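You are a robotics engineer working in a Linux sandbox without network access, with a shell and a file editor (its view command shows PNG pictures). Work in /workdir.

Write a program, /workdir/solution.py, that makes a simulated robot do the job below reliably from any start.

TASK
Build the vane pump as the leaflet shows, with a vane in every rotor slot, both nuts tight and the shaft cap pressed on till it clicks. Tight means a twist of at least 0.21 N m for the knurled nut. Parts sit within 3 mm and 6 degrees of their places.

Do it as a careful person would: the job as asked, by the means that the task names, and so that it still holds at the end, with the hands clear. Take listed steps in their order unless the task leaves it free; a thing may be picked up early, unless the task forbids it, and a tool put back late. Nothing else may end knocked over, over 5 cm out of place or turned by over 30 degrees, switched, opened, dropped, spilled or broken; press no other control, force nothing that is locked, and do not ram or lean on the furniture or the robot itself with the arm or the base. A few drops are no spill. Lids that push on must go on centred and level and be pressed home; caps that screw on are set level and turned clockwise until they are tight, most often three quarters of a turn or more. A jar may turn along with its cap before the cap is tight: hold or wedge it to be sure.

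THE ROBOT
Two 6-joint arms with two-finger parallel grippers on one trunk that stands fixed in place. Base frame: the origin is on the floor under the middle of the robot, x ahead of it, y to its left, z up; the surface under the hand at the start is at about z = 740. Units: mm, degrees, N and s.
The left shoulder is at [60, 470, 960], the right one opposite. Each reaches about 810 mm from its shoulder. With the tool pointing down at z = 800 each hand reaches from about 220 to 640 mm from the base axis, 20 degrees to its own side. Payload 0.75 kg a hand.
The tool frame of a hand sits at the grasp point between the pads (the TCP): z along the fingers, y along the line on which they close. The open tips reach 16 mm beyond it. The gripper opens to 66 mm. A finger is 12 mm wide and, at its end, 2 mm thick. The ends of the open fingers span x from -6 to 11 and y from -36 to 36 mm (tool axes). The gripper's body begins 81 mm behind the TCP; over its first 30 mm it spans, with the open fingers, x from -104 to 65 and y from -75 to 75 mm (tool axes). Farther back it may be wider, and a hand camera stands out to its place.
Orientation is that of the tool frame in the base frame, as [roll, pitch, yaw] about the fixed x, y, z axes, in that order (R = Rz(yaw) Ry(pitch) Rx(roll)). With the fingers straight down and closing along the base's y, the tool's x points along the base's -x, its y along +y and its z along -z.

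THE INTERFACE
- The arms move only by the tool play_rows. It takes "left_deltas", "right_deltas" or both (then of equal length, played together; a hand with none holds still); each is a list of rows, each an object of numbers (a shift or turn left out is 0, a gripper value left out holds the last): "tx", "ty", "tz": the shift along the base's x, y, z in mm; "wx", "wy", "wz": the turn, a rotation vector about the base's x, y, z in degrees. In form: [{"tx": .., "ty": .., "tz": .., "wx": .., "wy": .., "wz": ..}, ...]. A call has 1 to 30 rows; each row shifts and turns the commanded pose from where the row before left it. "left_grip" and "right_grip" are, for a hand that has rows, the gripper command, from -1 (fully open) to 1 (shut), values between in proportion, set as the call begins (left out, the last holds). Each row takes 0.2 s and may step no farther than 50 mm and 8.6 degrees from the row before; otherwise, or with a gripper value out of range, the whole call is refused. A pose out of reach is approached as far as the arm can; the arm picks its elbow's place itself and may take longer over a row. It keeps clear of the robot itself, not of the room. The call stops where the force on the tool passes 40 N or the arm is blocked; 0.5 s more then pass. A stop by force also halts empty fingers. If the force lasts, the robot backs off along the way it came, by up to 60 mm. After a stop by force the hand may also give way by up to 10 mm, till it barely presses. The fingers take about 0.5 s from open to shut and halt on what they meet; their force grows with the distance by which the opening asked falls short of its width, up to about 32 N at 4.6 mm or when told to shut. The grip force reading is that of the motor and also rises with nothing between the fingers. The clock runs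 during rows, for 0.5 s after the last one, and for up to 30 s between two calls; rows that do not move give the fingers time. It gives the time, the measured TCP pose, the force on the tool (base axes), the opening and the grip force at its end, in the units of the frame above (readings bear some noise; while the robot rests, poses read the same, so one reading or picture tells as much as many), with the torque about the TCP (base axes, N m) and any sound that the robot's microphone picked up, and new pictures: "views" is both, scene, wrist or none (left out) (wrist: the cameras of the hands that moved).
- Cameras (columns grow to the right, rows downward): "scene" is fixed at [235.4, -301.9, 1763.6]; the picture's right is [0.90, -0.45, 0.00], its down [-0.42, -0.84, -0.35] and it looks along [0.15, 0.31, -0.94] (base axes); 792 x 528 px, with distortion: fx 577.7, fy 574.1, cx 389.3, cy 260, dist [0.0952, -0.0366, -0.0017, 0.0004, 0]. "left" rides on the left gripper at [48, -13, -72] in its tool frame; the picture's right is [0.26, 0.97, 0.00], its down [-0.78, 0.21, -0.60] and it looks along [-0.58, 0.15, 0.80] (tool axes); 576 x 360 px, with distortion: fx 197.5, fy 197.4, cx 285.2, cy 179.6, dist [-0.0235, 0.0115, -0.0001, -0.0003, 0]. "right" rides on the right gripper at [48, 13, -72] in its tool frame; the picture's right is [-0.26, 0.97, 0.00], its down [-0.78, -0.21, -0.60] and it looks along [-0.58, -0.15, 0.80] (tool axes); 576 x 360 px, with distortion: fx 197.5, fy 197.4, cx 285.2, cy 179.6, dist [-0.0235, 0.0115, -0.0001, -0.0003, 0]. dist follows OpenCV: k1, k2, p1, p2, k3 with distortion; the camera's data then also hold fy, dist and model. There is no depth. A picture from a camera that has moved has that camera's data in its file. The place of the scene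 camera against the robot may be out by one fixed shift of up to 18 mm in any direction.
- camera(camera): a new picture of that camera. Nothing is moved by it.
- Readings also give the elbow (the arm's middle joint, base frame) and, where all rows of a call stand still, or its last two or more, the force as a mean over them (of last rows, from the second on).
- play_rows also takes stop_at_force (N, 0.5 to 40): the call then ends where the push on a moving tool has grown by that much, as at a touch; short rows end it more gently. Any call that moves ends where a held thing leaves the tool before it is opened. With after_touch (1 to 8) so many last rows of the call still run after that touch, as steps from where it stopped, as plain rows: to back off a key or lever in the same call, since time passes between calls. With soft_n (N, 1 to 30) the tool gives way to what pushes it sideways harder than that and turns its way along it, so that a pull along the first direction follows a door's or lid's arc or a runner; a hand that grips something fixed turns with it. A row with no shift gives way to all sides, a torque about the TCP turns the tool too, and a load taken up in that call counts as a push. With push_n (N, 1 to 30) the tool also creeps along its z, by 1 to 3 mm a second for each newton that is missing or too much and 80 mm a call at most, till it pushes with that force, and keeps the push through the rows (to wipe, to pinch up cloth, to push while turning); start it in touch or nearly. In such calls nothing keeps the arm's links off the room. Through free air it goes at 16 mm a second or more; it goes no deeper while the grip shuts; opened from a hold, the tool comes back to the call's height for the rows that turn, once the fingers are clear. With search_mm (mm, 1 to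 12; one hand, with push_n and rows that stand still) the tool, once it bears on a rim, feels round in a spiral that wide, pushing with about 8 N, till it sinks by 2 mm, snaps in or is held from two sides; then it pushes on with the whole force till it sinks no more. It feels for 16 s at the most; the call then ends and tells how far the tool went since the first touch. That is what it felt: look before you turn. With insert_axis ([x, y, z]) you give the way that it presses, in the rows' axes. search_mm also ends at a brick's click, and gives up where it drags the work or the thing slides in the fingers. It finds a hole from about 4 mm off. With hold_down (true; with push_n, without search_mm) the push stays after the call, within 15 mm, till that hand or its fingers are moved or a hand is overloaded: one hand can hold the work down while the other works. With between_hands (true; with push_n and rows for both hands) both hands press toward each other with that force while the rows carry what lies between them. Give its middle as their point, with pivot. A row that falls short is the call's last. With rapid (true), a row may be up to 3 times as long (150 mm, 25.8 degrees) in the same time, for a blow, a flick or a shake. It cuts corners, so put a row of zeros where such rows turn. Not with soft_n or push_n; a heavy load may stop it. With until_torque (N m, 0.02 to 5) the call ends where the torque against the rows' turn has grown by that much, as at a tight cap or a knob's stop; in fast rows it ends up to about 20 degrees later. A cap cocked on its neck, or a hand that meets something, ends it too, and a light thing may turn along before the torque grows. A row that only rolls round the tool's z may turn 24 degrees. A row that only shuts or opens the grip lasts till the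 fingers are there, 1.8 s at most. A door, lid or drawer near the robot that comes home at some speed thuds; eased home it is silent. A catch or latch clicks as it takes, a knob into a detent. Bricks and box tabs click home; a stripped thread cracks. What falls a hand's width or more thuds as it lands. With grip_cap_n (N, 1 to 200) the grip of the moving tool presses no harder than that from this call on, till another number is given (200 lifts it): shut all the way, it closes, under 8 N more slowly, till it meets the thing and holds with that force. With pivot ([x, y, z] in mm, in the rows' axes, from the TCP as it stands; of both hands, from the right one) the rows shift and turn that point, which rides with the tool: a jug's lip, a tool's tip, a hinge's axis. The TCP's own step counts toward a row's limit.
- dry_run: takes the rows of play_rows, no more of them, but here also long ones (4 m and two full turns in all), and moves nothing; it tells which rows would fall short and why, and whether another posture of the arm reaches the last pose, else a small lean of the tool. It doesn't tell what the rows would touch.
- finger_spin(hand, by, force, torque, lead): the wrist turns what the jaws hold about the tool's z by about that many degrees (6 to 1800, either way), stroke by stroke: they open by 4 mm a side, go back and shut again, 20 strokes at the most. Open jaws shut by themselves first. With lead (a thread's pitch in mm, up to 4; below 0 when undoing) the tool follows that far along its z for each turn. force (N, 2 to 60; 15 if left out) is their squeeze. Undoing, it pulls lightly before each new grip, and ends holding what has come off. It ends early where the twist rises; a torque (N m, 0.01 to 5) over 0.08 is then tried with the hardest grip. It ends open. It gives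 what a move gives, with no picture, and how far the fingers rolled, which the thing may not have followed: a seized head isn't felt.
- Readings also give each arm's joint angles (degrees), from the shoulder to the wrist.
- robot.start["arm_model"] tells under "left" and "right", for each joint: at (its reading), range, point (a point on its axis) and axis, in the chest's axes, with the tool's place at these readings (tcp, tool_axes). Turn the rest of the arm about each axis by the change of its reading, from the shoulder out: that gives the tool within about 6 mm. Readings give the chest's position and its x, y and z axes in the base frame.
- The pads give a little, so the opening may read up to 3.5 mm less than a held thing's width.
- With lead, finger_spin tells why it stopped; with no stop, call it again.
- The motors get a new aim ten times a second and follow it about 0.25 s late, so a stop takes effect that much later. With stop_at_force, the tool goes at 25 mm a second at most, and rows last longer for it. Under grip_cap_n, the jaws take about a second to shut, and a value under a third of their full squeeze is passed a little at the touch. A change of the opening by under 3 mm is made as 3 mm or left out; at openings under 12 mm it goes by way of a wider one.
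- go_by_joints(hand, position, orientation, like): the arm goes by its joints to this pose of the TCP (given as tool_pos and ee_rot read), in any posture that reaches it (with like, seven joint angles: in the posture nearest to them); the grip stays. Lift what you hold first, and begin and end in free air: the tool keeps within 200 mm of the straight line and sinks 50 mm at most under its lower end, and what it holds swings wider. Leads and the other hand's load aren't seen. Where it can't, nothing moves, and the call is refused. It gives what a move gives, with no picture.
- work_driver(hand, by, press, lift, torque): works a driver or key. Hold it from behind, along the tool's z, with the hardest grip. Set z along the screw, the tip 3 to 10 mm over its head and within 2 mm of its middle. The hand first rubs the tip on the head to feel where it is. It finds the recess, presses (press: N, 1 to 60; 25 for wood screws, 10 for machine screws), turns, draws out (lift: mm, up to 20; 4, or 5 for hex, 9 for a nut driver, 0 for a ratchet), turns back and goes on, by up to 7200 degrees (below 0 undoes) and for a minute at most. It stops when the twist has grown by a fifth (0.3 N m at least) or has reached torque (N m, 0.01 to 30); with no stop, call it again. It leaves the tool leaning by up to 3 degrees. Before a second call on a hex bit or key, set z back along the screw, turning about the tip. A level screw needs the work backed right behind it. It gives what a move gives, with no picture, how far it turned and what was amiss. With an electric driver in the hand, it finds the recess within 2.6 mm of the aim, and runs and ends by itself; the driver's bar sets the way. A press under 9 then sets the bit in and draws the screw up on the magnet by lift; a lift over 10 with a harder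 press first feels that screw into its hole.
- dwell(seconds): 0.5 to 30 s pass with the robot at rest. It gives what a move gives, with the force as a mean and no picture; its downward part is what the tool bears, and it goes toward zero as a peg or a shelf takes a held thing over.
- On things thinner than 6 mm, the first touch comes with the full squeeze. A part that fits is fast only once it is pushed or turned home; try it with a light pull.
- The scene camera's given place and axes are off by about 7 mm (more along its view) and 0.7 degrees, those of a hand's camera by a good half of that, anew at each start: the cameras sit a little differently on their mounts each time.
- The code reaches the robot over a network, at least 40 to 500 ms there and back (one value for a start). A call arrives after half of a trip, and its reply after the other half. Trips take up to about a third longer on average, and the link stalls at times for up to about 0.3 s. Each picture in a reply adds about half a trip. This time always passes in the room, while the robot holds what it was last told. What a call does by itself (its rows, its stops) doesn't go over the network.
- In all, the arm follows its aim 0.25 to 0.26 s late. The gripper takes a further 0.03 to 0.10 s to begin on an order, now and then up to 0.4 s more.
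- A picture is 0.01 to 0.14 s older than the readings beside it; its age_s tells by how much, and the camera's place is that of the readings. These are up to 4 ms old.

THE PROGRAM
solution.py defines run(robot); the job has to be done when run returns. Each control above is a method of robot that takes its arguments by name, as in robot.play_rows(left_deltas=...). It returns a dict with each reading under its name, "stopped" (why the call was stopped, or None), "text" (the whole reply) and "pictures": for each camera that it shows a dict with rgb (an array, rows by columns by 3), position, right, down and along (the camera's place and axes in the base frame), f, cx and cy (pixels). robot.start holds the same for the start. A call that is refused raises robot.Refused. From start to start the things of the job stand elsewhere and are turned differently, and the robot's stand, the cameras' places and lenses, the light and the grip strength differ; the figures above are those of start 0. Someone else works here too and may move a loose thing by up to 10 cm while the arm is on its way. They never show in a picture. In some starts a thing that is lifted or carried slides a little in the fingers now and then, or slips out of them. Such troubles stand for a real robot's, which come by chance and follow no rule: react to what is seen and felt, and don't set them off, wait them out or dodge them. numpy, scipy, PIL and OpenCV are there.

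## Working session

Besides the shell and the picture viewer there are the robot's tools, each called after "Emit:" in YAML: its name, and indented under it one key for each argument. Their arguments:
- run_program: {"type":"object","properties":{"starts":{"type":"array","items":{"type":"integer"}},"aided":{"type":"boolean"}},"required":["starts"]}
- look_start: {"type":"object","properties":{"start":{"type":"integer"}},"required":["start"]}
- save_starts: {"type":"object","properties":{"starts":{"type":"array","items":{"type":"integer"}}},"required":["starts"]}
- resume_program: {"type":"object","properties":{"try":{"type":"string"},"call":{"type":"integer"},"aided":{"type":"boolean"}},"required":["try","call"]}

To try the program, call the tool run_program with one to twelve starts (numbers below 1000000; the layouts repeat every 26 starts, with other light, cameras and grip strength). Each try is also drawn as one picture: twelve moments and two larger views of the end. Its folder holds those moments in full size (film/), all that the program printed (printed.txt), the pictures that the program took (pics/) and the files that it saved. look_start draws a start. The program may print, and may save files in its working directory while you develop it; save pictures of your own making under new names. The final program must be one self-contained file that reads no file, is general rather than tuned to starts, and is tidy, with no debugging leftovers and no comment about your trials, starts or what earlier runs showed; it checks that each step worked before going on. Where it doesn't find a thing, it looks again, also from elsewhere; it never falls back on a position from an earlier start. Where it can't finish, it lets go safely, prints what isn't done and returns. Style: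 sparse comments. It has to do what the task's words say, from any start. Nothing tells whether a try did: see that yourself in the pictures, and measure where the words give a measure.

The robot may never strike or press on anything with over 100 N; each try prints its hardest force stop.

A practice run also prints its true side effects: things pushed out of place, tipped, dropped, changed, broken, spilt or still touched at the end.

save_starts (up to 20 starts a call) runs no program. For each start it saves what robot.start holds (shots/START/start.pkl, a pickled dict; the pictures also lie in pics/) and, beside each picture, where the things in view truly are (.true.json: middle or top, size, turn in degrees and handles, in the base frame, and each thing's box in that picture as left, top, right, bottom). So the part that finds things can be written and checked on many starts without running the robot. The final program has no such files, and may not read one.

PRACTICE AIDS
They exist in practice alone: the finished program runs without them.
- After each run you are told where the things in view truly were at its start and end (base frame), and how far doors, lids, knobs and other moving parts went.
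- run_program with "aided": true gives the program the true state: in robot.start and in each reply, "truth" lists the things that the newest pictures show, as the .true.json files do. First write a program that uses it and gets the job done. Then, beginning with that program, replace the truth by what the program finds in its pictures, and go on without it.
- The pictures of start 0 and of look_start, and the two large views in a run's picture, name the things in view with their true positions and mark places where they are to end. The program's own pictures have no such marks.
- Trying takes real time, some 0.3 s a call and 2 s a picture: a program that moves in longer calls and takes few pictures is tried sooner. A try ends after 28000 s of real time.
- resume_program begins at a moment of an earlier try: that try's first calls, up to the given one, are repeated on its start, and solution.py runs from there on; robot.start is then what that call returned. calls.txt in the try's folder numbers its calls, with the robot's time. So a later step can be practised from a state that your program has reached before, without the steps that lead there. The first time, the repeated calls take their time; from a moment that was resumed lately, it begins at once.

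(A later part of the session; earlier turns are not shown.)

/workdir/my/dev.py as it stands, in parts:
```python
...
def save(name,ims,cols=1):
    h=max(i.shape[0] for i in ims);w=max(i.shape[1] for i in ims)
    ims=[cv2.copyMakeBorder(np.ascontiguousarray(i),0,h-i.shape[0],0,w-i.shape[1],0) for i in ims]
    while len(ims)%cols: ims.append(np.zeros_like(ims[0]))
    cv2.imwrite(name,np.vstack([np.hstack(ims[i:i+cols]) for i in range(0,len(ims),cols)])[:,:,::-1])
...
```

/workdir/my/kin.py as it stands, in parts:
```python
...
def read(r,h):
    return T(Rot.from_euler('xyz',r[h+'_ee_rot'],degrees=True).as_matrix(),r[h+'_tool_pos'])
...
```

View /workdir/my/a.png

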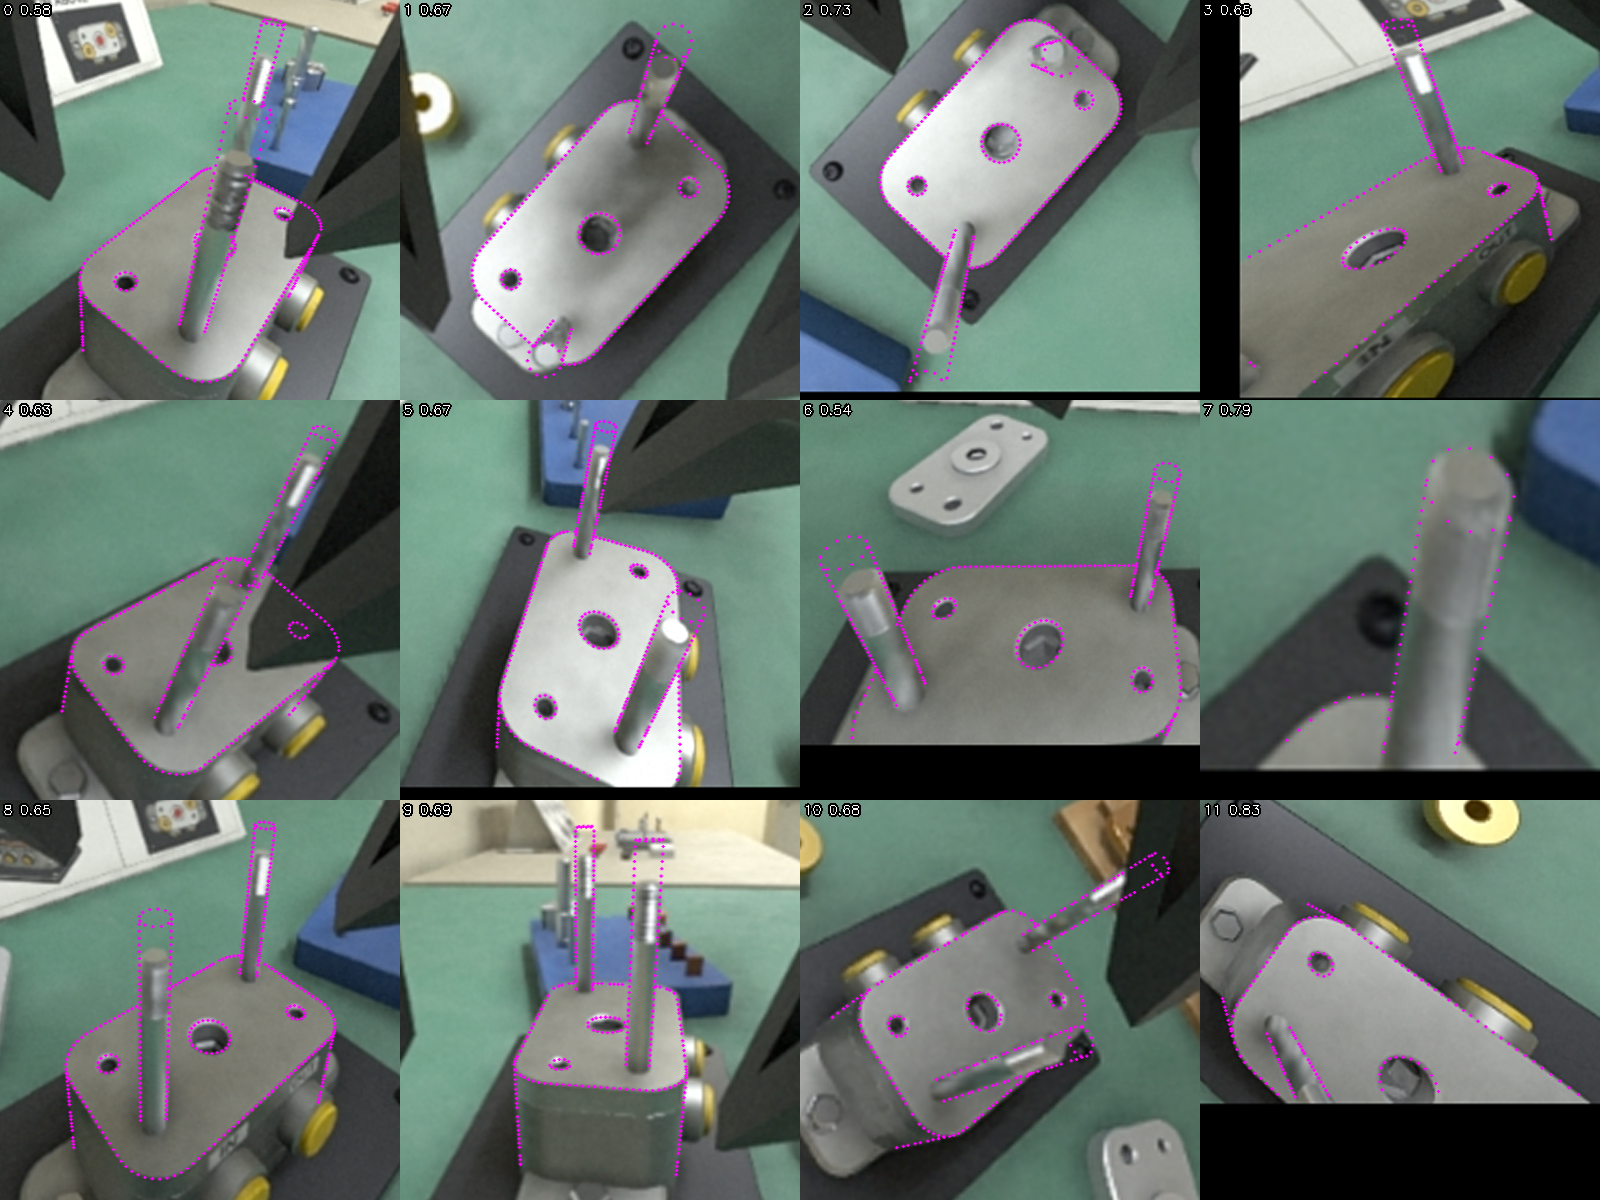

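```bash
cd /workdir; ls; ls my src runs; wc -l src/* my/*.py
```

```text
my
pics
runs
shots
solution.py
src
start0
my:
__pycache__
a.png
arm0.py
basepos.py
baseviews.pkl
dev.py
kin.py
m0.png
m12.png
m18.png
m24.png
m6.png
mo.py
mont.py
t.py
tab.py
vis0.py

runs:
002_start1
004_start0
005_start0
005_start1
005_start2
005_start3
006_start0
006_start1
007_start1
008_start11
009_start11

src:
a_geom.py
b_shape.py
d_view.py
   95 src/a_geom.py
  122 src/b_shape.py
  137 src/d_view.py
   54 my/arm0.py
   17 my/basepos.py
   46 my/dev.py
   63 my/kin.py
   17 my/mo.py
   13 my/mont.py
   12 my/t.py
   15 my/tab.py
   72 my/vis0.py
  663 total
```

```bash
cd /workdir; cat src/a_geom.py src/b_shape.py src/d_view.py my/dev.py
```

```text
"""Builds the vane pump: one hand carries and fits each part while the other watches it."""
import cv2
import numpy as np
from scipy.spatial.transform import Rotation

# ---------------------------------------------------------------- geometry (mm, degrees)

TABLE = 740.0
UP = np.array([0.0, 0.0, 1.0])
DEG = np.pi / 180
norm = np.linalg.norm


def rx(a):
    c, s = np.cos(a * DEG), np.sin(a * DEG)
    return np.array([[1, 0, 0], [0, c, -s], [0, s, c]])


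def ry(a):
    c, s = np.cos(a * DEG), np.sin(a * DEG)
    return np.array([[c, 0, s], [0, 1, 0], [-s, 0, c]])


def rz(a):
    c, s = np.cos(a * DEG), np.sin(a * DEG)
    return np.array([[c, -s, 0], [s, c, 0], [0, 0, 1]])


def frame(p=(0, 0, 0), R=None):
    M = np.eye(4)
    M[:3, 3] = p
    if R is not None:
        M[:3, :3] = R
    return M


def flat(x=0.0, y=0.0, z=0.0, yaw=0.0):
    return frame((x, y, z), rz(yaw))


def inv(M):
    return frame(-M[:3, :3].T @ M[:3, 3], M[:3, :3].T)


def xf(M, P):
    return np.asarray(P, float) @ M[:3, :3].T + M[:3, 3]


def turn(w):
    return cv2.Rodrigues(np.asarray(w, float) * DEG)[0]


def delta(A, B):
    """Shift and turn, in the outer axes, that take pose A to pose B."""
    w = Rotation.from_matrix(B[:3, :3] @ A[:3, :3].T).as_rotvec(degrees=True)
    return np.concatenate([B[:3, 3] - A[:3, 3], w])


def moved(A, d):
    return frame(A[:3, 3] + d[:3], turn(d[3:]) @ A[:3, :3])


def shifted(A, d):
    return frame(A[:3, 3] + d, A[:3, :3])


def raised(A, h):
    return shifted(A, UP * h)


def skew(v):
    return np.array([[0, -v[2], v[1]], [v[2], 0, -v[0]], [-v[1], v[0], 0]])


def wrap(a, period=360):
    return (a + period / 2) % period - period / 2


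def heading(v):
    return np.arctan2(v[1], v[0]) / DEG


def yaw_of(M):
    return heading(M[:3, 0])


def tilt_of(M):
    return np.arccos(np.clip(M[2, 2], -1, 1)) / DEG


def tool(p, azimuth, tilt):
    """Tool pose whose fingers point down and, by tilt, toward azimuth."""
    return frame(p, rz(azimuth) @ ry(-tilt) @ np.diag([-1.0, 1.0, -1.0]))


# ---------------------------------------------------------------- shapes

SPACING = 2.0
FAN = np.arange(16) * np.pi / 8
FACES = np.vstack([np.c_[np.cos(FAN), np.sin(FAN), 0 * FAN], UP, -UP])


class Shape:
    """A thing as edge samples (for fitting) and rounded blocks (for sight lines and clearance)."""

    def __init__(self):
        self.P, self.D = np.zeros((0, 3)), np.zeros((0, 3))
        self.blocks = []
        self.drums = []

    def line(self, a, b):
        a, b = np.asarray(a, float), np.asarray(b, float)
        n = int(norm(b - a) / SPACING + 0.5)
        if n:
            self.P = np.vstack([self.P, a + np.outer((np.arange(n) + 0.5) / n, b - a)])
            self.D = np.vstack([self.D, np.tile((b - a) / norm(b - a), (n, 1))])
        return self

    def path(self, points, closed=False):
        for a, b in zip(points, list(points[1:]) + list(points[:1]) * closed):
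            self.line(a, b)
        return self

    def arc(self, at, r, z, a0=0, a1=360, r2=None):
        r2 = r2 or r
        n = max(int((a1 - a0) * DEG * r / SPACING + 0.5), int((a1 - a0) / 30), 1)
        a = (a0 + (np.arange(n) + 0.5) / n * (a1 - a0)) * DEG
        D = np.c_[-r * np.sin(a), r2 * np.cos(a), 0 * a]
        self.P = np.vstack([self.P, np.c_[at[0] + r * np.cos(a), at[1] + r2 * np.sin(a), 0 * a + z]])
        self.D = np.vstack([self.D, D / norm(D, axis=1)[:, None]])
        return self

    def loop(self, hx, hy, r, z, at=(0, 0)):
        x, y = at
        for k, (sx, sy) in enumerate(((1, 1), (-1, 1), (-1, -1), (1, -1))):
            if r > 1:
                self.arc((x + sx * (hx - r), y + sy * (hy - r)), r, z, 90 * k, 90 * k + 90)
        for s in (1, -1):
            self.line((x - hx + r, y + s * hy, z), (x + hx - r, y + s * hy, z))
            self.line((x + s * hx, y - hy + r, z), (x + s * hx, y + hy - r, z))
        return self

    def block(self, hx, hy, r, z0, z1, at=(0, 0), edges='tbs', bevel=0.0):
        """Upright rounded block; edges names what shows of it: top, bottom, sides."""
        if 't' in edges:
            self.loop(hx - bevel, hy - bevel, max(r - bevel, 0), z1 - bevel, at)
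        if 'b' in edges:
            self.loop(hx - bevel, hy - bevel, max(r - bevel, 0), z0 + bevel, at)
        item = (flat(at[0], at[1], (z0 + z1) / 2), np.array([hx, hy, (z1 - z0) / 2, r]))
        self.blocks.append(item)
        if 's' in edges:
            self.drums.append(item)
        return self

    def rod(self, r, z0, z1, at=(0, 0), edges='tbs', bevel=0.0):
        return self.block(r, r, r, z0, z1, at, edges, bevel)

    def add(self, other, M=np.eye(4), edges=True):
        self.blocks += [(M @ B, size) for B, size in other.blocks]
        if edges:
            self.P = np.vstack([self.P, xf(M, other.P)])
            self.D = np.vstack([self.D, other.D @ M[:3, :3].T])
            self.drums += [(M @ B, size) for B, size in other.drums]
        return self

    def outline(self, eye):
        """Edge samples, with the side outlines as they show from eye."""
        P, D = [self.P], [self.D]
        for M, (hx, hy, hz, r) in self.drums:
            e = (eye - M[:3, 3]) @ M[:3, :3]
            n = max(int(2 * hz / SPACING), 1)
            z = ((np.arange(n) + 0.5) / n * 2 - 1) * max(hz - 0.7, 0)
            for sx, sy in ((1, 1), (-1, 1), (-1, -1), (1, -1)):
                cx, cy = sx * (hx - r), sy * (hy - r)
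                d = np.hypot(e[0] - cx, e[1] - cy)
                if d < r + 0.5:
                    continue
                for side in (1, -1):
                    a = np.arctan2(e[1] - cy, e[0] - cx) + side * np.arccos(r / d)
                    if np.cos(a) * sx >= 0 and np.sin(a) * sy >= 0:
                        P.append(xf(M, (cx + r * np.cos(a), cy + r * np.sin(a), 0)) + np.outer(z, M[:3, 2]))
                        D.append(np.tile(M[:3, 2], (n, 1)))
        return np.vstack(P), np.vstack(D)

    def hides(self, eye, P, grow=-0.45):
        """Which of the points P lie behind this shape's blocks, seen from eye."""
        hidden = np.zeros(len(P), bool)
        ray = P - eye
        length = norm(ray, axis=1)
        for M, (hx, hy, hz, r) in self.blocks:
            c = M[:3, 3] - eye
            reach = np.sqrt(hx * hx + hy * hy + hz * hz) + max(grow, 0) * 1.8
            t = np.clip(ray @ c / length ** 2, 0, 1)
            near = np.flatnonzero((norm(ray * t[:, None] - c, axis=1) < reach) & ~hidden)
            if not len(near):
                continue
            A = FACES @ M[:3, :3].T
            room = np.abs(FACES) @ (hx - r, hy - r, hz - r) + r + grow + A @ c
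            rate = ray[near] @ A.T
            t = room / np.where(np.abs(rate) < 1e-9, 1e-9, rate)
            enter = np.where(rate < 0, t, 0).max(1)
            leave = np.where(rate >= 0, t, 1).min(1)
            hidden[near] = np.maximum(enter, 0) < np.minimum(leave, 1)
        return hidden

    def distance(self, P):
        """Distance of each point from the nearest block."""
        best = np.full(P.shape[:-1], 1e3)
        for M, (hx, hy, hz, r) in self.blocks:
            q = np.abs((P - M[:3, 3]) @ M[:3, :3]) - (hx - r, hy - r, hz)
            side = np.hypot(np.maximum(q[..., 0], 0), np.maximum(q[..., 1], 0)) - r \
                + np.minimum(np.maximum(q[..., 0], q[..., 1]), 0)
            best = np.minimum(best, np.hypot(np.maximum(side, 0), np.maximum(q[..., 2], 0))
                              + np.minimum(np.maximum(side, q[..., 2]), 0))
        return best


# ---------------------------------------------------------------- pictures

class View:
    """One picture: its lens, its stated pose and its field of edge directions."""

    def __init__(self, picture):
        self.rgb = np.asarray(picture['rgb'])
        self.size = np.array(self.rgb.shape[1::-1])
        u, _, vt = np.linalg.svd(np.array([picture['right'], picture['down'], picture['along']], float).T)
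        self.pose = frame(picture['position'], u @ vt)
        self.K = np.array([[picture['f'], 0, picture['cx']],
                           [0, picture.get('fy', picture['f']), picture['cy']], [0, 0, 1]], float)
        self.dist = np.array(picture.get('dist', np.zeros(5)), float)
        self.limit = (self.rays([(0, 0), self.size])[:, :2] ** 2).sum(1).max() * 1.1
        self.mask = None
        soft = cv2.GaussianBlur(np.sqrt(self.rgb.astype(np.float32) + 10) * 16, (0, 0), 0.75)
        gx, gy = (cv2.Scharr(soft, -1, *d, scale=1 / 32) for d in ((1, 0), (0, 1)))
        self.energy = np.dstack([(gx * gx - gy * gy).sum(2), (2 * gx * gy).sum(2)])
        strength = np.hypot(self.energy[..., 0], self.energy[..., 1])
        self.faint = max(2.6 * np.sqrt(np.median(strength)), 3.0)
        self.field = self.energy / (strength + (1.5 * self.faint) ** 2)[..., None]

    def pixels(self, C):
        z = np.maximum(C[..., 2], 1e-3)
        x, y = C[..., 0] / z, C[..., 1] / z
        r = np.minimum(x * x + y * y, self.limit)
        k1, k2, p1, p2, k3 = self.dist
        g = 1 + r * (k1 + r * (k2 + r * k3))
        return np.stack([self.K[0, 0] * (x * g + 2 * p1 * x * y + p2 * (r + 2 * x * x)) + self.K[0, 2],
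                         self.K[1, 1] * (y * g + p1 * (r + 2 * y * y) + 2 * p2 * x * y) + self.K[1, 2]], -1)

    def rays(self, uv):
        n = cv2.undistortPoints(np.array(uv, float).reshape(-1, 1, 2), self.K, self.dist)[:, 0]
        return np.c_[n, np.ones(len(n))]

    def shows(self, C):
        uv = self.pixels(C)
        ok = (C[..., 2] > 15) & (uv > 3).all(-1) & (uv < self.size - 4).all(-1)
        if self.mask is not None:
            u, v = np.clip(uv, 0, self.size - 1).astype(int).reshape(-1, 2).T
            ok &= ~self.mask[v, u].reshape(ok.shape)
        return ok

    def normals(self, C, D):
        """Pixels of edge samples, the edges' normals there and the pixel length each stands for."""
        uv = self.pixels(C)
        t = (self.pixels(C + 0.05 * D) - uv) * 20
        length = norm(t, axis=-1) + 1e-9
        return uv, t[..., ::-1] * (1, -1) / length[..., None], length * SPACING

    def edges_near(self, uv, n, spread):
        """Offset along n of the likeliest edge near each pixel, and the trust in it."""
        reach = int(2.2 * spread + 2)
        d = np.arange(-reach, reach + 0.1, 0.5)
        at = (uv[:, None] + d[None, :, None] * n[:, None]).astype(np.float32)
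        e = cv2.remap(self.energy, at[..., 0], at[..., 1], cv2.INTER_CUBIC)
        g = np.sqrt(np.maximum(e[..., 0] * (n[:, :1] ** 2 - n[:, 1:] ** 2) + e[..., 1] * 2 * n[:, :1] * n[:, 1:], 0))
        a, b, c = g[:, :-2], g[:, 1:-1], g[:, 2:]
        peak = (b >= a) & (b > c)
        offset = d[1:-1] + peak * 0.25 * (a - c) / np.minimum(a - 2 * b + c, -1e-6)
        trust = peak * b * b / (b * b + self.faint ** 2) * np.exp(-0.5 * (offset / spread) ** 2)
        pick = np.arange(len(uv)), (trust * (b + 3 * self.faint) ** 0.3).argmax(1)
        return offset[pick], trust[pick]


class Sight:
    """The edges of a shape that should show in a view; M is the shape's pose in the camera."""

    def __init__(self, view, shape, M, screen=None, most=500):
        self.view = view
        eye = inv(M)[:3, 3]
        P, D = shape.outline(eye)
        self.whole = len(P)
        keep = view.shows(xf(M, P))
        P, D = P[keep], D[keep]
        length = view.normals(xf(M, P), D @ M[:3, :3].T)[2]
        step = max(2.0, length.sum() / (1.5 * most))
        keep = np.diff(np.floor(np.cumsum(length) / step), prepend=0) > 0
        P, D, length = P[keep], D[keep], np.maximum(length[keep], step)
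        keep = ~shape.hides(eye, P)
        if screen is not None and keep.any():
            keep[keep] = ~screen.hides(eye, P[keep], 0.8)
        self.P, self.D, self.weight = P[keep], D[keep], np.minimum(length[keep], 5.0) / 4

    def project(self, M):
        return self.view.normals(xf(M, self.P), self.D @ M[:3, :3].T)[:2]

    def score(self, M, spread=0.9):
        """Share of the edges that the picture bears out."""
        if len(self.P) < 6:
            return 0.0
        return np.average(self.view.edges_near(*self.project(M), spread)[1], weights=self.weight)

    def terms(self, M, spread):
        """Normal equations for a small shift and turn of the shape in its own axes."""
        if len(self.P) < 3:
            return np.zeros((6, 6)), np.zeros(6)
        uv, n = self.project(M)
        offset, trust = self.view.edges_near(uv, n, spread)
        C = xf(M, self.P)
        a = n * self.view.K[[0, 1], [0, 1]] / C[:, 2:]
        a = np.c_[a, -(a * C[:, :2]).sum(1) / C[:, 2]] @ M[:3, :3]
        J = np.c_[a, np.cross(self.P, a) * DEG]
        w = trust * self.weight / (0.6 + 0.5 * spread ** 2)
        return J.T @ (J * w[:, None]), J.T @ (w * offset)

    def best_shifts(self, M, reach, count=3):
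        """Pixel shifts within reach that lay the edges best on the picture: (score, shift)."""
        if len(self.P) < 6:
            return []
        uv, n = self.project(M)
        pad = reach + 1
        field = cv2.copyMakeBorder(self.view.field, pad, pad, pad, pad, cv2.BORDER_CONSTANT)
        windows = np.lib.stride_tricks.sliding_window_view(field, (2 * reach + 1,) * 2, axis=(0, 1))
        u, v = (np.clip(uv.round(), 0, self.view.size - 1).astype(int) + 1).T
        direction = np.c_[n[:, 0] ** 2 - n[:, 1] ** 2, 2 * n[:, 0] * n[:, 1]] * (self.weight / self.weight.sum())[:, None]
        total = np.tensordot(direction.astype(np.float32), windows[v, u], 2)
        total = cv2.GaussianBlur(total, (0, 0), 0.8)
        v, u = np.nonzero(total >= cv2.dilate(total, np.ones((5, 5))))
        order = np.argsort(-total[v, u])[:count]
        return [(total[v[i], u[i]], np.array([u[i], v[i]], float) - reach) for i in order]

    def slid(self, M, shift):
        """M after the turn of the camera that shifts the shape in the picture by shift."""
        uv = self.project(M)[0].mean(0)
        a, b = (r / norm(r) for r in self.view.rays([uv, uv + shift]))
        return frame(R=turn(np.cross(a, b) / DEG)) @ M


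def nudge(d):
    return frame(d[:3], turn(d[3:]))


def local_delta(A, B):
    return delta(np.eye(4), inv(A) @ B)


import glob,pickle,json,sys
for _f in sorted(glob.glob('/workdir/src/*.py')): exec(compile(open(_f).read(),_f,'exec'))
np.set_printoptions(precision=2,suppress=True,linewidth=200)
def save(name,ims,cols=1):
    h=max(i.shape[0] for i in ims);w=max(i.shape[1] for i in ims)
    ims=[cv2.copyMakeBorder(np.ascontiguousarray(i),0,h-i.shape[0],0,w-i.shape[1],0) for i in ims]
    while len(ims)%cols: ims.append(np.zeros_like(ims[0]))
    cv2.imwrite(name,np.vstack([np.hstack(ims[i:i+cols]) for i in range(0,len(ims),cols)])[:,:,::-1])
def overlay(v,sets,size=480,centre=None,half=None,flip=True,text='',gamma=.8):
    """sets: list of pixel arrays"""
    allp=np.vstack([s for s in sets if len(s)]+[np.zeros((0,2))])
    if centre is None: centre=(allp.max(0)+allp.min(0))/2 if len(allp) else v.size/2
    if half is None: half=max((allp.max(0)-allp.min(0)).max()/2+10,25) if len(allp) else 280
    sc=size/2/half*(-1 if flip else 1)
    A=np.array([[sc,0,size/2-sc*centre[0]],[0,sc,size/2-sc*centre[1]]])
    im=cv2.warpAffine((255*(v.rgb/255.)**gamma).astype(np.uint8),A,(size,size),flags=cv2.INTER_CUBIC)
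    for s,col in zip(sets,[(255,0,255),(255,255,0),(0,255,255),(255,0,0),(255,128,0)]*9):
        for u in s: cv2.circle(im,tuple(((A@[u[0],u[1],1])*4).round().clip(-9999,19999).astype(int).tolist()),4,col,-1,cv2.LINE_AA,2)
    cv2.putText(im,text,(3,14),0,.45,(0,0,0),3);cv2.putText(im,text,(3,14),0,.45,(255,255,255),1)
    return im
def rect(v,M,z,ext=(-60,60,-40,40),sc=8,gamma=.8):
    x,y=np.meshgrid(np.arange(ext[0],ext[1],1/sc),np.arange(ext[3],ext[2],-1/sc))
    uv=v.pixels(xf(M,np.stack([x,y,x*0+z],-1))).astype(np.float32)
    im=cv2.remap((255*(v.rgb/255.)**gamma).astype(np.uint8),uv[...,0],uv[...,1],cv2.INTER_CUBIC)
    for X in range(int(np.ceil(ext[0]/10)*10),ext[1],10):
        for Y in range(int(np.ceil(ext[2]/10)*10),ext[3],10):
            cv2.circle(im,(int((X-ext[0])*sc),int((ext[3]-Y)*sc)),3 if X==Y==0 else 1,(255,0,0),-1)
    return im
def fit1(v,shape,M0,sig=(15,15,15,4,4,4),reach=25,yaws=(0,),spreads=(3,3,2,2,1.5,1.2,1,1,1)):
    best=None;L=np.diag(1/np.array(sig,float)**2)
    c=[]
    for y in yaws:
        M=M0@flat(yaw=y);s=Sight(v,shape,M,most=200)
        c+=[(sc,s.slid(M,sh)) for sc,sh in s.best_shifts(M,reach)] if reach else [(0,M)]
    c.sort(key=lambda t:-t[0])
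    for sc,M in c[:5]:
        for i,sp in enumerate(spreads):
            if i%3==0: s=Sight(v,shape,M)
            H,g=s.terms(M,sp);M=M@nudge(np.linalg.solve(H+L,g-L@local_delta(M0,M)*.3))
        sc=s.score(M)
        if best is None or sc>best[0]: best=(sc,M,s)
    return best
def loadpic(path):
    p=json.load(open(path+'.json'));p['rgb']=cv2.imread(path+'.png')[:,:,::-1].copy();return p
def darkmask(v):
    pass
```

```bash
cd /workdir; cat my/kin.py my/arm0.py my/mo.py; cat solution.py
```

```text
import numpy as np
from scipy.spatial.transform import Rotation as Rot
SIDE={'left':1,'right':-1}
def rz(a):
    c,s=np.cos(np.radians(a)),np.sin(np.radians(a));return np.array([[c,-s,0],[s,c,0],[0,0,1.]])
def ry(a):
    c,s=np.cos(np.radians(a)),np.sin(np.radians(a));return np.array([[c,0,s],[0,1,0],[-s,0,c]])
def rx(a):
    c,s=np.cos(np.radians(a)),np.sin(np.radians(a));return np.array([[1,0,0],[0,c,-s],[0,s,c]])
def T(R=None,p=(0,0,0)):
    M=np.eye(4)
    if R is not None: M[:3,:3]=R
    M[:3,3]=p;return M
def inv(M):
    return T(M[:3,:3].T,-M[:3,:3].T@M[:3,3])
FL=ry(90)
LT=199.8
def fk(h,q):
    s=-SIDE[h]
    R=rz(s*q[0])@ry(q[1]);p=np.array([60,470.*SIDE[h],960])+R@[59.55,0,300]
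    R=R@ry(q[2]-90);p=p+R@[300,0,0]
    R=R@rx(s*q[3])@ry(q[4])@rx(s*q[5])
    return T(R@FL,p+R@[LT,0,0])
def ik(h,M,flip=False):
    s=-SIDE[h]
    w=M[:3,3]-M[:3,2]*LT-[60,470.*SIDE[h],960]
    az=np.degrees(np.arctan2(w[1],w[0]));r=np.hypot(w[0],w[1]);d=np.linalg.norm(w);a=np.hypot(59.55,300)
    c=(a*a+300**2-d*d)/(600*a)
    if abs(c)>1: return None
    off=np.degrees(np.arctan2(59.55,300))
    q2=180-np.degrees(np.arccos(c))+off
    q1=np.degrees(np.arctan2(r,w[2])-np.arccos((a*a+d*d-300**2)/(2*a*d)))-off
    W=(rz(az)@ry(q1+q2-90)).T@M[:3,:3]@FL.T
    q4=np.degrees(np.arccos(np.clip(W[0,0],-1,1)));q3=np.degrees(np.arctan2(W[1,0],-W[2,0]));q5=np.degrees(np.arctan2(W[0,1],W[0,2]))
    if flip: q3,q4,q5=(q3+360)%360-180,-q4,(q5+360)%360-180
    return np.array([s*az,q1,q2,s*q3,q4,s*q5])
def read(r,h):
    return T(Rot.from_euler('xyz',r[h+'_ee_rot'],degrees=True).as_matrix(),r[h+'_tool_pos'])
def joints(r,h):
    return np.array(r[h+'_joint angles'])[[0,1,3,4,5,6]]
def tool(p,az,tilt,roll=0):
    return T(rz(az)@ry(-tilt)@np.diag([-1.,1,-1])@rz(roll),p)
def delta(A,B):
    return np.r_[B[:3,3]-A[:3,3],Rot.from_matrix(B[:3,:3]@A[:3,:3].T).as_rotvec(degrees=True)]
def apply(A,d):
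    return T(Rot.from_rotvec(d[3:],degrees=True).as_matrix()@A[:3,:3],A[:3,3]+d[:3])
def row(d):
    return dict(zip(('tx','ty','tz','wx','wy','wz'),map(float,d)))
if __name__=='__main__':
    import pickle
    for s in range(6):
        d=pickle.load(open(f'shots/{s}/start.pkl','rb'))
        for h in SIDE:
            q=np.array(d['arm_model'][h]['at'])[[0,1,3,4,5,6]]
            print(h,delta(read(d,h),fk(h,q)).round(2),(ik(h,read(d,h))-q).round(2), (fk(h,q)[:3,3]-[0,0,960]-d['arm_model'][h]['tcp']).round(2))
LO=np.array([-175,-104,2,-175,-105,-175.]);HI=np.array([175,70,178,175,126,175.])
def ikn(h,M,near):
    best=None
    for f in (False,True):
        q=ik(h,M,f)
        if q is None: return None
        if best is None or abs(q-near).sum()<abs(best-near).sum(): best=q
    return best
from kin import *
class Arm:
    def __init__(s,robot,h):
        s.robot,s.h=robot,h
        s.cmd=read(robot.start,h);s.take(robot.start)
        s.x=np.array([[0,0,0,0,0,0.],[.1,.95,.35,.1,.1,.1]]).T
        s.P=np.array([np.diag([1.,d**2]) for d in (.05,.2,.1,.1,.1,.1)])
        s.log=[]
    def take(s,r):
        s.r=r;s.pose=read(r,s.h);j=joints(r,s.h);q=ikn(s.h,s.pose,j)
        s.q=j if q is None else np.where(abs(q-j)<.15,(q+j)/2,j)
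    def run(s,U,pad=0,**kw):
        rows=[];c=s.cmd
        for u in U:
            G=fk(s.h,u);d=delta(c,G);n=int(max(np.linalg.norm(d[:3])/48,np.linalg.norm(d[3:])/8.4))+1
            rows+=[row(d/n)]*n;c=G
        rows+=[{}]*pad
        for i in range(0,len(rows),30):
            k=dict(kw)
            if i+30<len(rows): k.pop('views',None)
            r=s.robot.play_rows(**{s.h+'_deltas':rows[i:i+30]},**k)
            if r['stopped']:
                print('STOP',r['stopped']);s.take(r);s.cmd=s.pose.copy();return r
        s.cmd=c;s.take(r);return r
    def follow(s,Q,learn=True,tol=.04,**kw):
        u=ikn(s.h,s.cmd,s.q);U=[];prev=s.q.copy();q0=s.q.copy();dr=np.zeros(6);run=np.zeros(6)
        for q in Q:
            d=q-prev;mv=abs(d)>tol
            run=np.where(mv,np.where(np.sign(d)==dr,run+abs(d),abs(d)),run)
            dr=np.where(mv,np.sign(d),dr)
            u=np.where(mv,q+s.x[:,0]+dr*s.x[:,1],u);prev=np.where(mv,q,prev);U.append(u)
        r=s.run(U,**kw)
        e=u-s.q;far=np.linalg.norm(Q[-1]-q0)
        for j in range(6):
            s.P[j,0,0]+=.0004+(.012*far)**2
            if learn and dr[j] and (j<3 or abs(e[3:]).max()<2) and (run[j]>.5 or (s.q[j]-q0[j])*dr[j]>.1):
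                H=np.array([1,dr[j]]);K=s.P[j]@H/(H@s.P[j]@H+.12**2)
                s.x[j]+=K*(e[j]-H@s.x[j]);s.P[j]-=np.outer(K,H@s.P[j])
        s.log.append((q0,Q[-1],u,s.q.copy(),s.x.copy()))
        return r
    def line(s,G,step=25,**kw):
        d=delta(s.pose,G);n=int(max(np.linalg.norm(d[:3])/step,np.linalg.norm(d[3:])/5))+1
        Q=[s.q]
        for i in range(n): Q.append(ikn(s.h,apply(s.pose,d*(i+1)/n),Q[-1]))
        return s.follow(Q[1:],**kw)
    def go(s,G,**kw):
        q=ik(s.h,G);n=int(max(abs(q-s.q)/[3.5,3.5,4,7,6,7]))+1
        return s.follow([s.q+(q-s.q)*(i+1)/n for i in range(n)],**kw)
    def sync(s,G):
        q=ik(s.h,G)
        s.take(s.robot.go_by_joints(hand=s.h,position=G[:3,3].tolist(),orientation=Rot.from_matrix(G[:3,:3]).as_euler('xyz',degrees=True).tolist(),like=np.insert(q,2,0).tolist()))
        s.cmd=G.copy();print(s.h,'sync',q-s.q,s.r['time'],s.r['stopped'])
    def grip(s,w,pad=3,**kw):
        s.take(s.robot.play_rows(**{s.h+'_deltas':[{}]*pad,s.h+'_grip':1-w/33},**kw));return s.r[s.h+'_opening']
import sys,cv2,numpy as np
# usage: mo.py out cols scale rot files...
out,cols,sc,rot=sys.argv[1],int(sys.argv[2]),float(sys.argv[3]),int(sys.argv[4])
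ims=[]
for f in sys.argv[5:]:
    crop=None
    if ':' in f: f,c=f.split(':');crop=list(map(int,c.split(',')))
    im=cv2.imread(f)
    if crop: im=im[crop[1]:crop[3],crop[0]:crop[2]]
    if rot: im=im[::-1,::-1]
    im=cv2.resize(im,None,fx=sc,fy=sc,interpolation=cv2.INTER_CUBIC)
    cv2.putText(im,f.split('/')[-1][:-4],(4,16),0,.5,(0,255,255),1)
    ims.append(im)
h=max(i.shape[0] for i in ims);w=max(i.shape[1] for i in ims)
ims=[cv2.copyMakeBorder(i,0,h-i.shape[0],0,w-i.shape[1],0) for i in ims]
while len(ims)%cols: ims.append(np.zeros_like(ims[0]))
cv2.imwrite(out,np.vstack([np.hstack(ims[i:i+cols]) for i in range(0,len(ims),cols)]))
import sys, pickle, time
sys.path.insert(0,'/workdir/my')
from arm0 import *
np.set_printoptions(precision=1,suppress=True,linewidth=200,floatmode='fixed',sign=' ')
CAM={'left':np.array([48,-13,-72.]),'right':np.array([48,13,-72.])}
def run(robot):
    a=Arm(robot,'right');b=Arm(robot,'left')
    shots=[]
    def snap(arm,tag,*others):
        for x in (arm,)+others:
            r=robot.camera(camera=x.h)
            shots.append((tag,x.h,r['pictures'][x.h],x.pose.copy(),x.q.copy(),x.r[x.h+'_opening'],a.pose.copy(),b.pose.copy()))
            print(len(shots)-1,tag,x.h,x.pose[:3,3],x.q,x.x[:,0],x.r[x.h+'_opening'],file=f)
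    f=open('out.txt','w')
    def at(arm,tag,p,az,tilt,roll=0):
        G=tool(p,az,tilt,roll)
        if ik(arm.h,G) is None: print('unreach',tag,file=f);return
        arm.go(G);snap(arm,tag)
    a.sync(tool([330,-600,950],0,0));b.sync(tool([330,600,950],0,0))
    a.go(tool([380,-650,860],-20,-10));b.go(tool([380,650,860],20,-10))
    for w in (66,50,34,18,6,0,66):
        a.grip(w);b.grip(w);snap(a,'own',b)
    a.go(tool([380,-650,950],-20,0));b.go(tool([380,650,950],20,0))
    for off in (0,3,8):
        a.go(tool([560,-520,900],-5.7+off,40))
        for z in (860,830,815,800,790,800,830,900):
            G=tool([560,-520,z],-5.7+off,48);a.line(G,step=10);print('sing',off,z,delta(G,a.pose),a.q,a.r['time'],file=f)
    a.go(tool([400,-300,980],0,0));b.go(tool([400,300,980],0,0))
    a.go(tool([350,-50,930],0,0));b.go(tool([350,60,900],-90,25));snap(b,'finger')
    a.go(tool([350,-45,930],90,0));snap(b,'finger')
    a.go(tool([350,-90,930],90,0));a.go(tool([350,-90,930],170,0));a.go(tool([350,-50,930],170,0));snap(b,'finger')
    a.go(tool([400,-300,980],0,0));b.go(tool([400,300,980],0,0))
    at(b,'base',[470,130,920],-45,10)
    at(b,'base',[500,150,900],-70,15)
    at(b,'base',[470,100,900],-10,15)
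    at(b,'base',[490,80,900],-45,25)
    at(b,'base',[430,160,870],-45,25)
    at(b,'base',[470,190,840],-85,25)
    b.go(tool([500,220,920],-45,20))
    at(b,'cover',[600,175,830],-30,20)
    at(b,'cover',[620,200,800],-60,25)
    b.go(tool([560,220,920],-45,20));b.go(tool([400,300,980],0,0))
    at(a,'base',[440,30,900],48,35)
    at(a,'base',[490,80,900],48,45)
    at(a,'base',[430,70,890],20,45)
    a.go(tool([450,-150,950],20,10))
    at(a,'tray',[500,-160,900],20,0)
    at(a,'tray',[470,-130,850],40,20)
    at(a,'rotor',[560,-205,830],25,5)
    at(a,'rotor',[550,-215,805],60,25)
    a.go(tool([500,-220,900],20,10))
    at(a,'tray',[480,-260,850],70,20)
    pickle.dump(shots,open('shots.pkl','wb'));f.close()
```

View /workdir/start0/pics/000_scene.png

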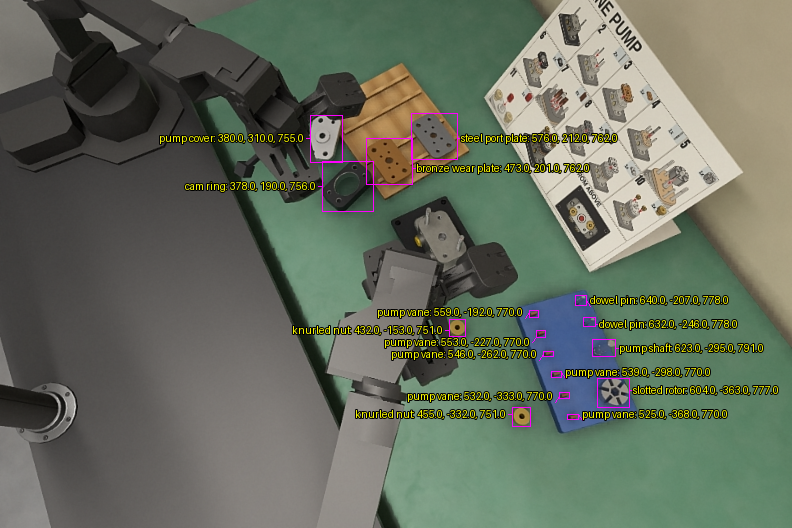

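```bash
cd /workdir; cat > my/t.py <<'E'
exec(open('/workdir/my/dev.py').read())
S=pickle.load(open('runs/008_start11/shots.pkl','rb'))
save('my/a.png',[S[i][2]['rgb'][::-1,::-1] for i in (0,2,4,6,8,10,12,13,14,15,16,17)],3)
E
python my/t.py; ls runs/004_start0/pics | head -50 | tr '\n' ' '
```

```text
000_left.json 000_left.png 000_right.json 000_right.png 000_scene.json 000_scene.png 006_left.json 006_left.png 008_left.json 008_left.png 011_left.json 011_left.png 013_left.json 013_left.png 016_left.json 016_left.png 018_left.json 018_left.png 022_scene.json 022_scene.png 025_right.json 025_right.png 028_right.json 028_right.png 031_right.json 031_right.png 034_right.json 034_right.png 036_right.json 036_right.png 
```

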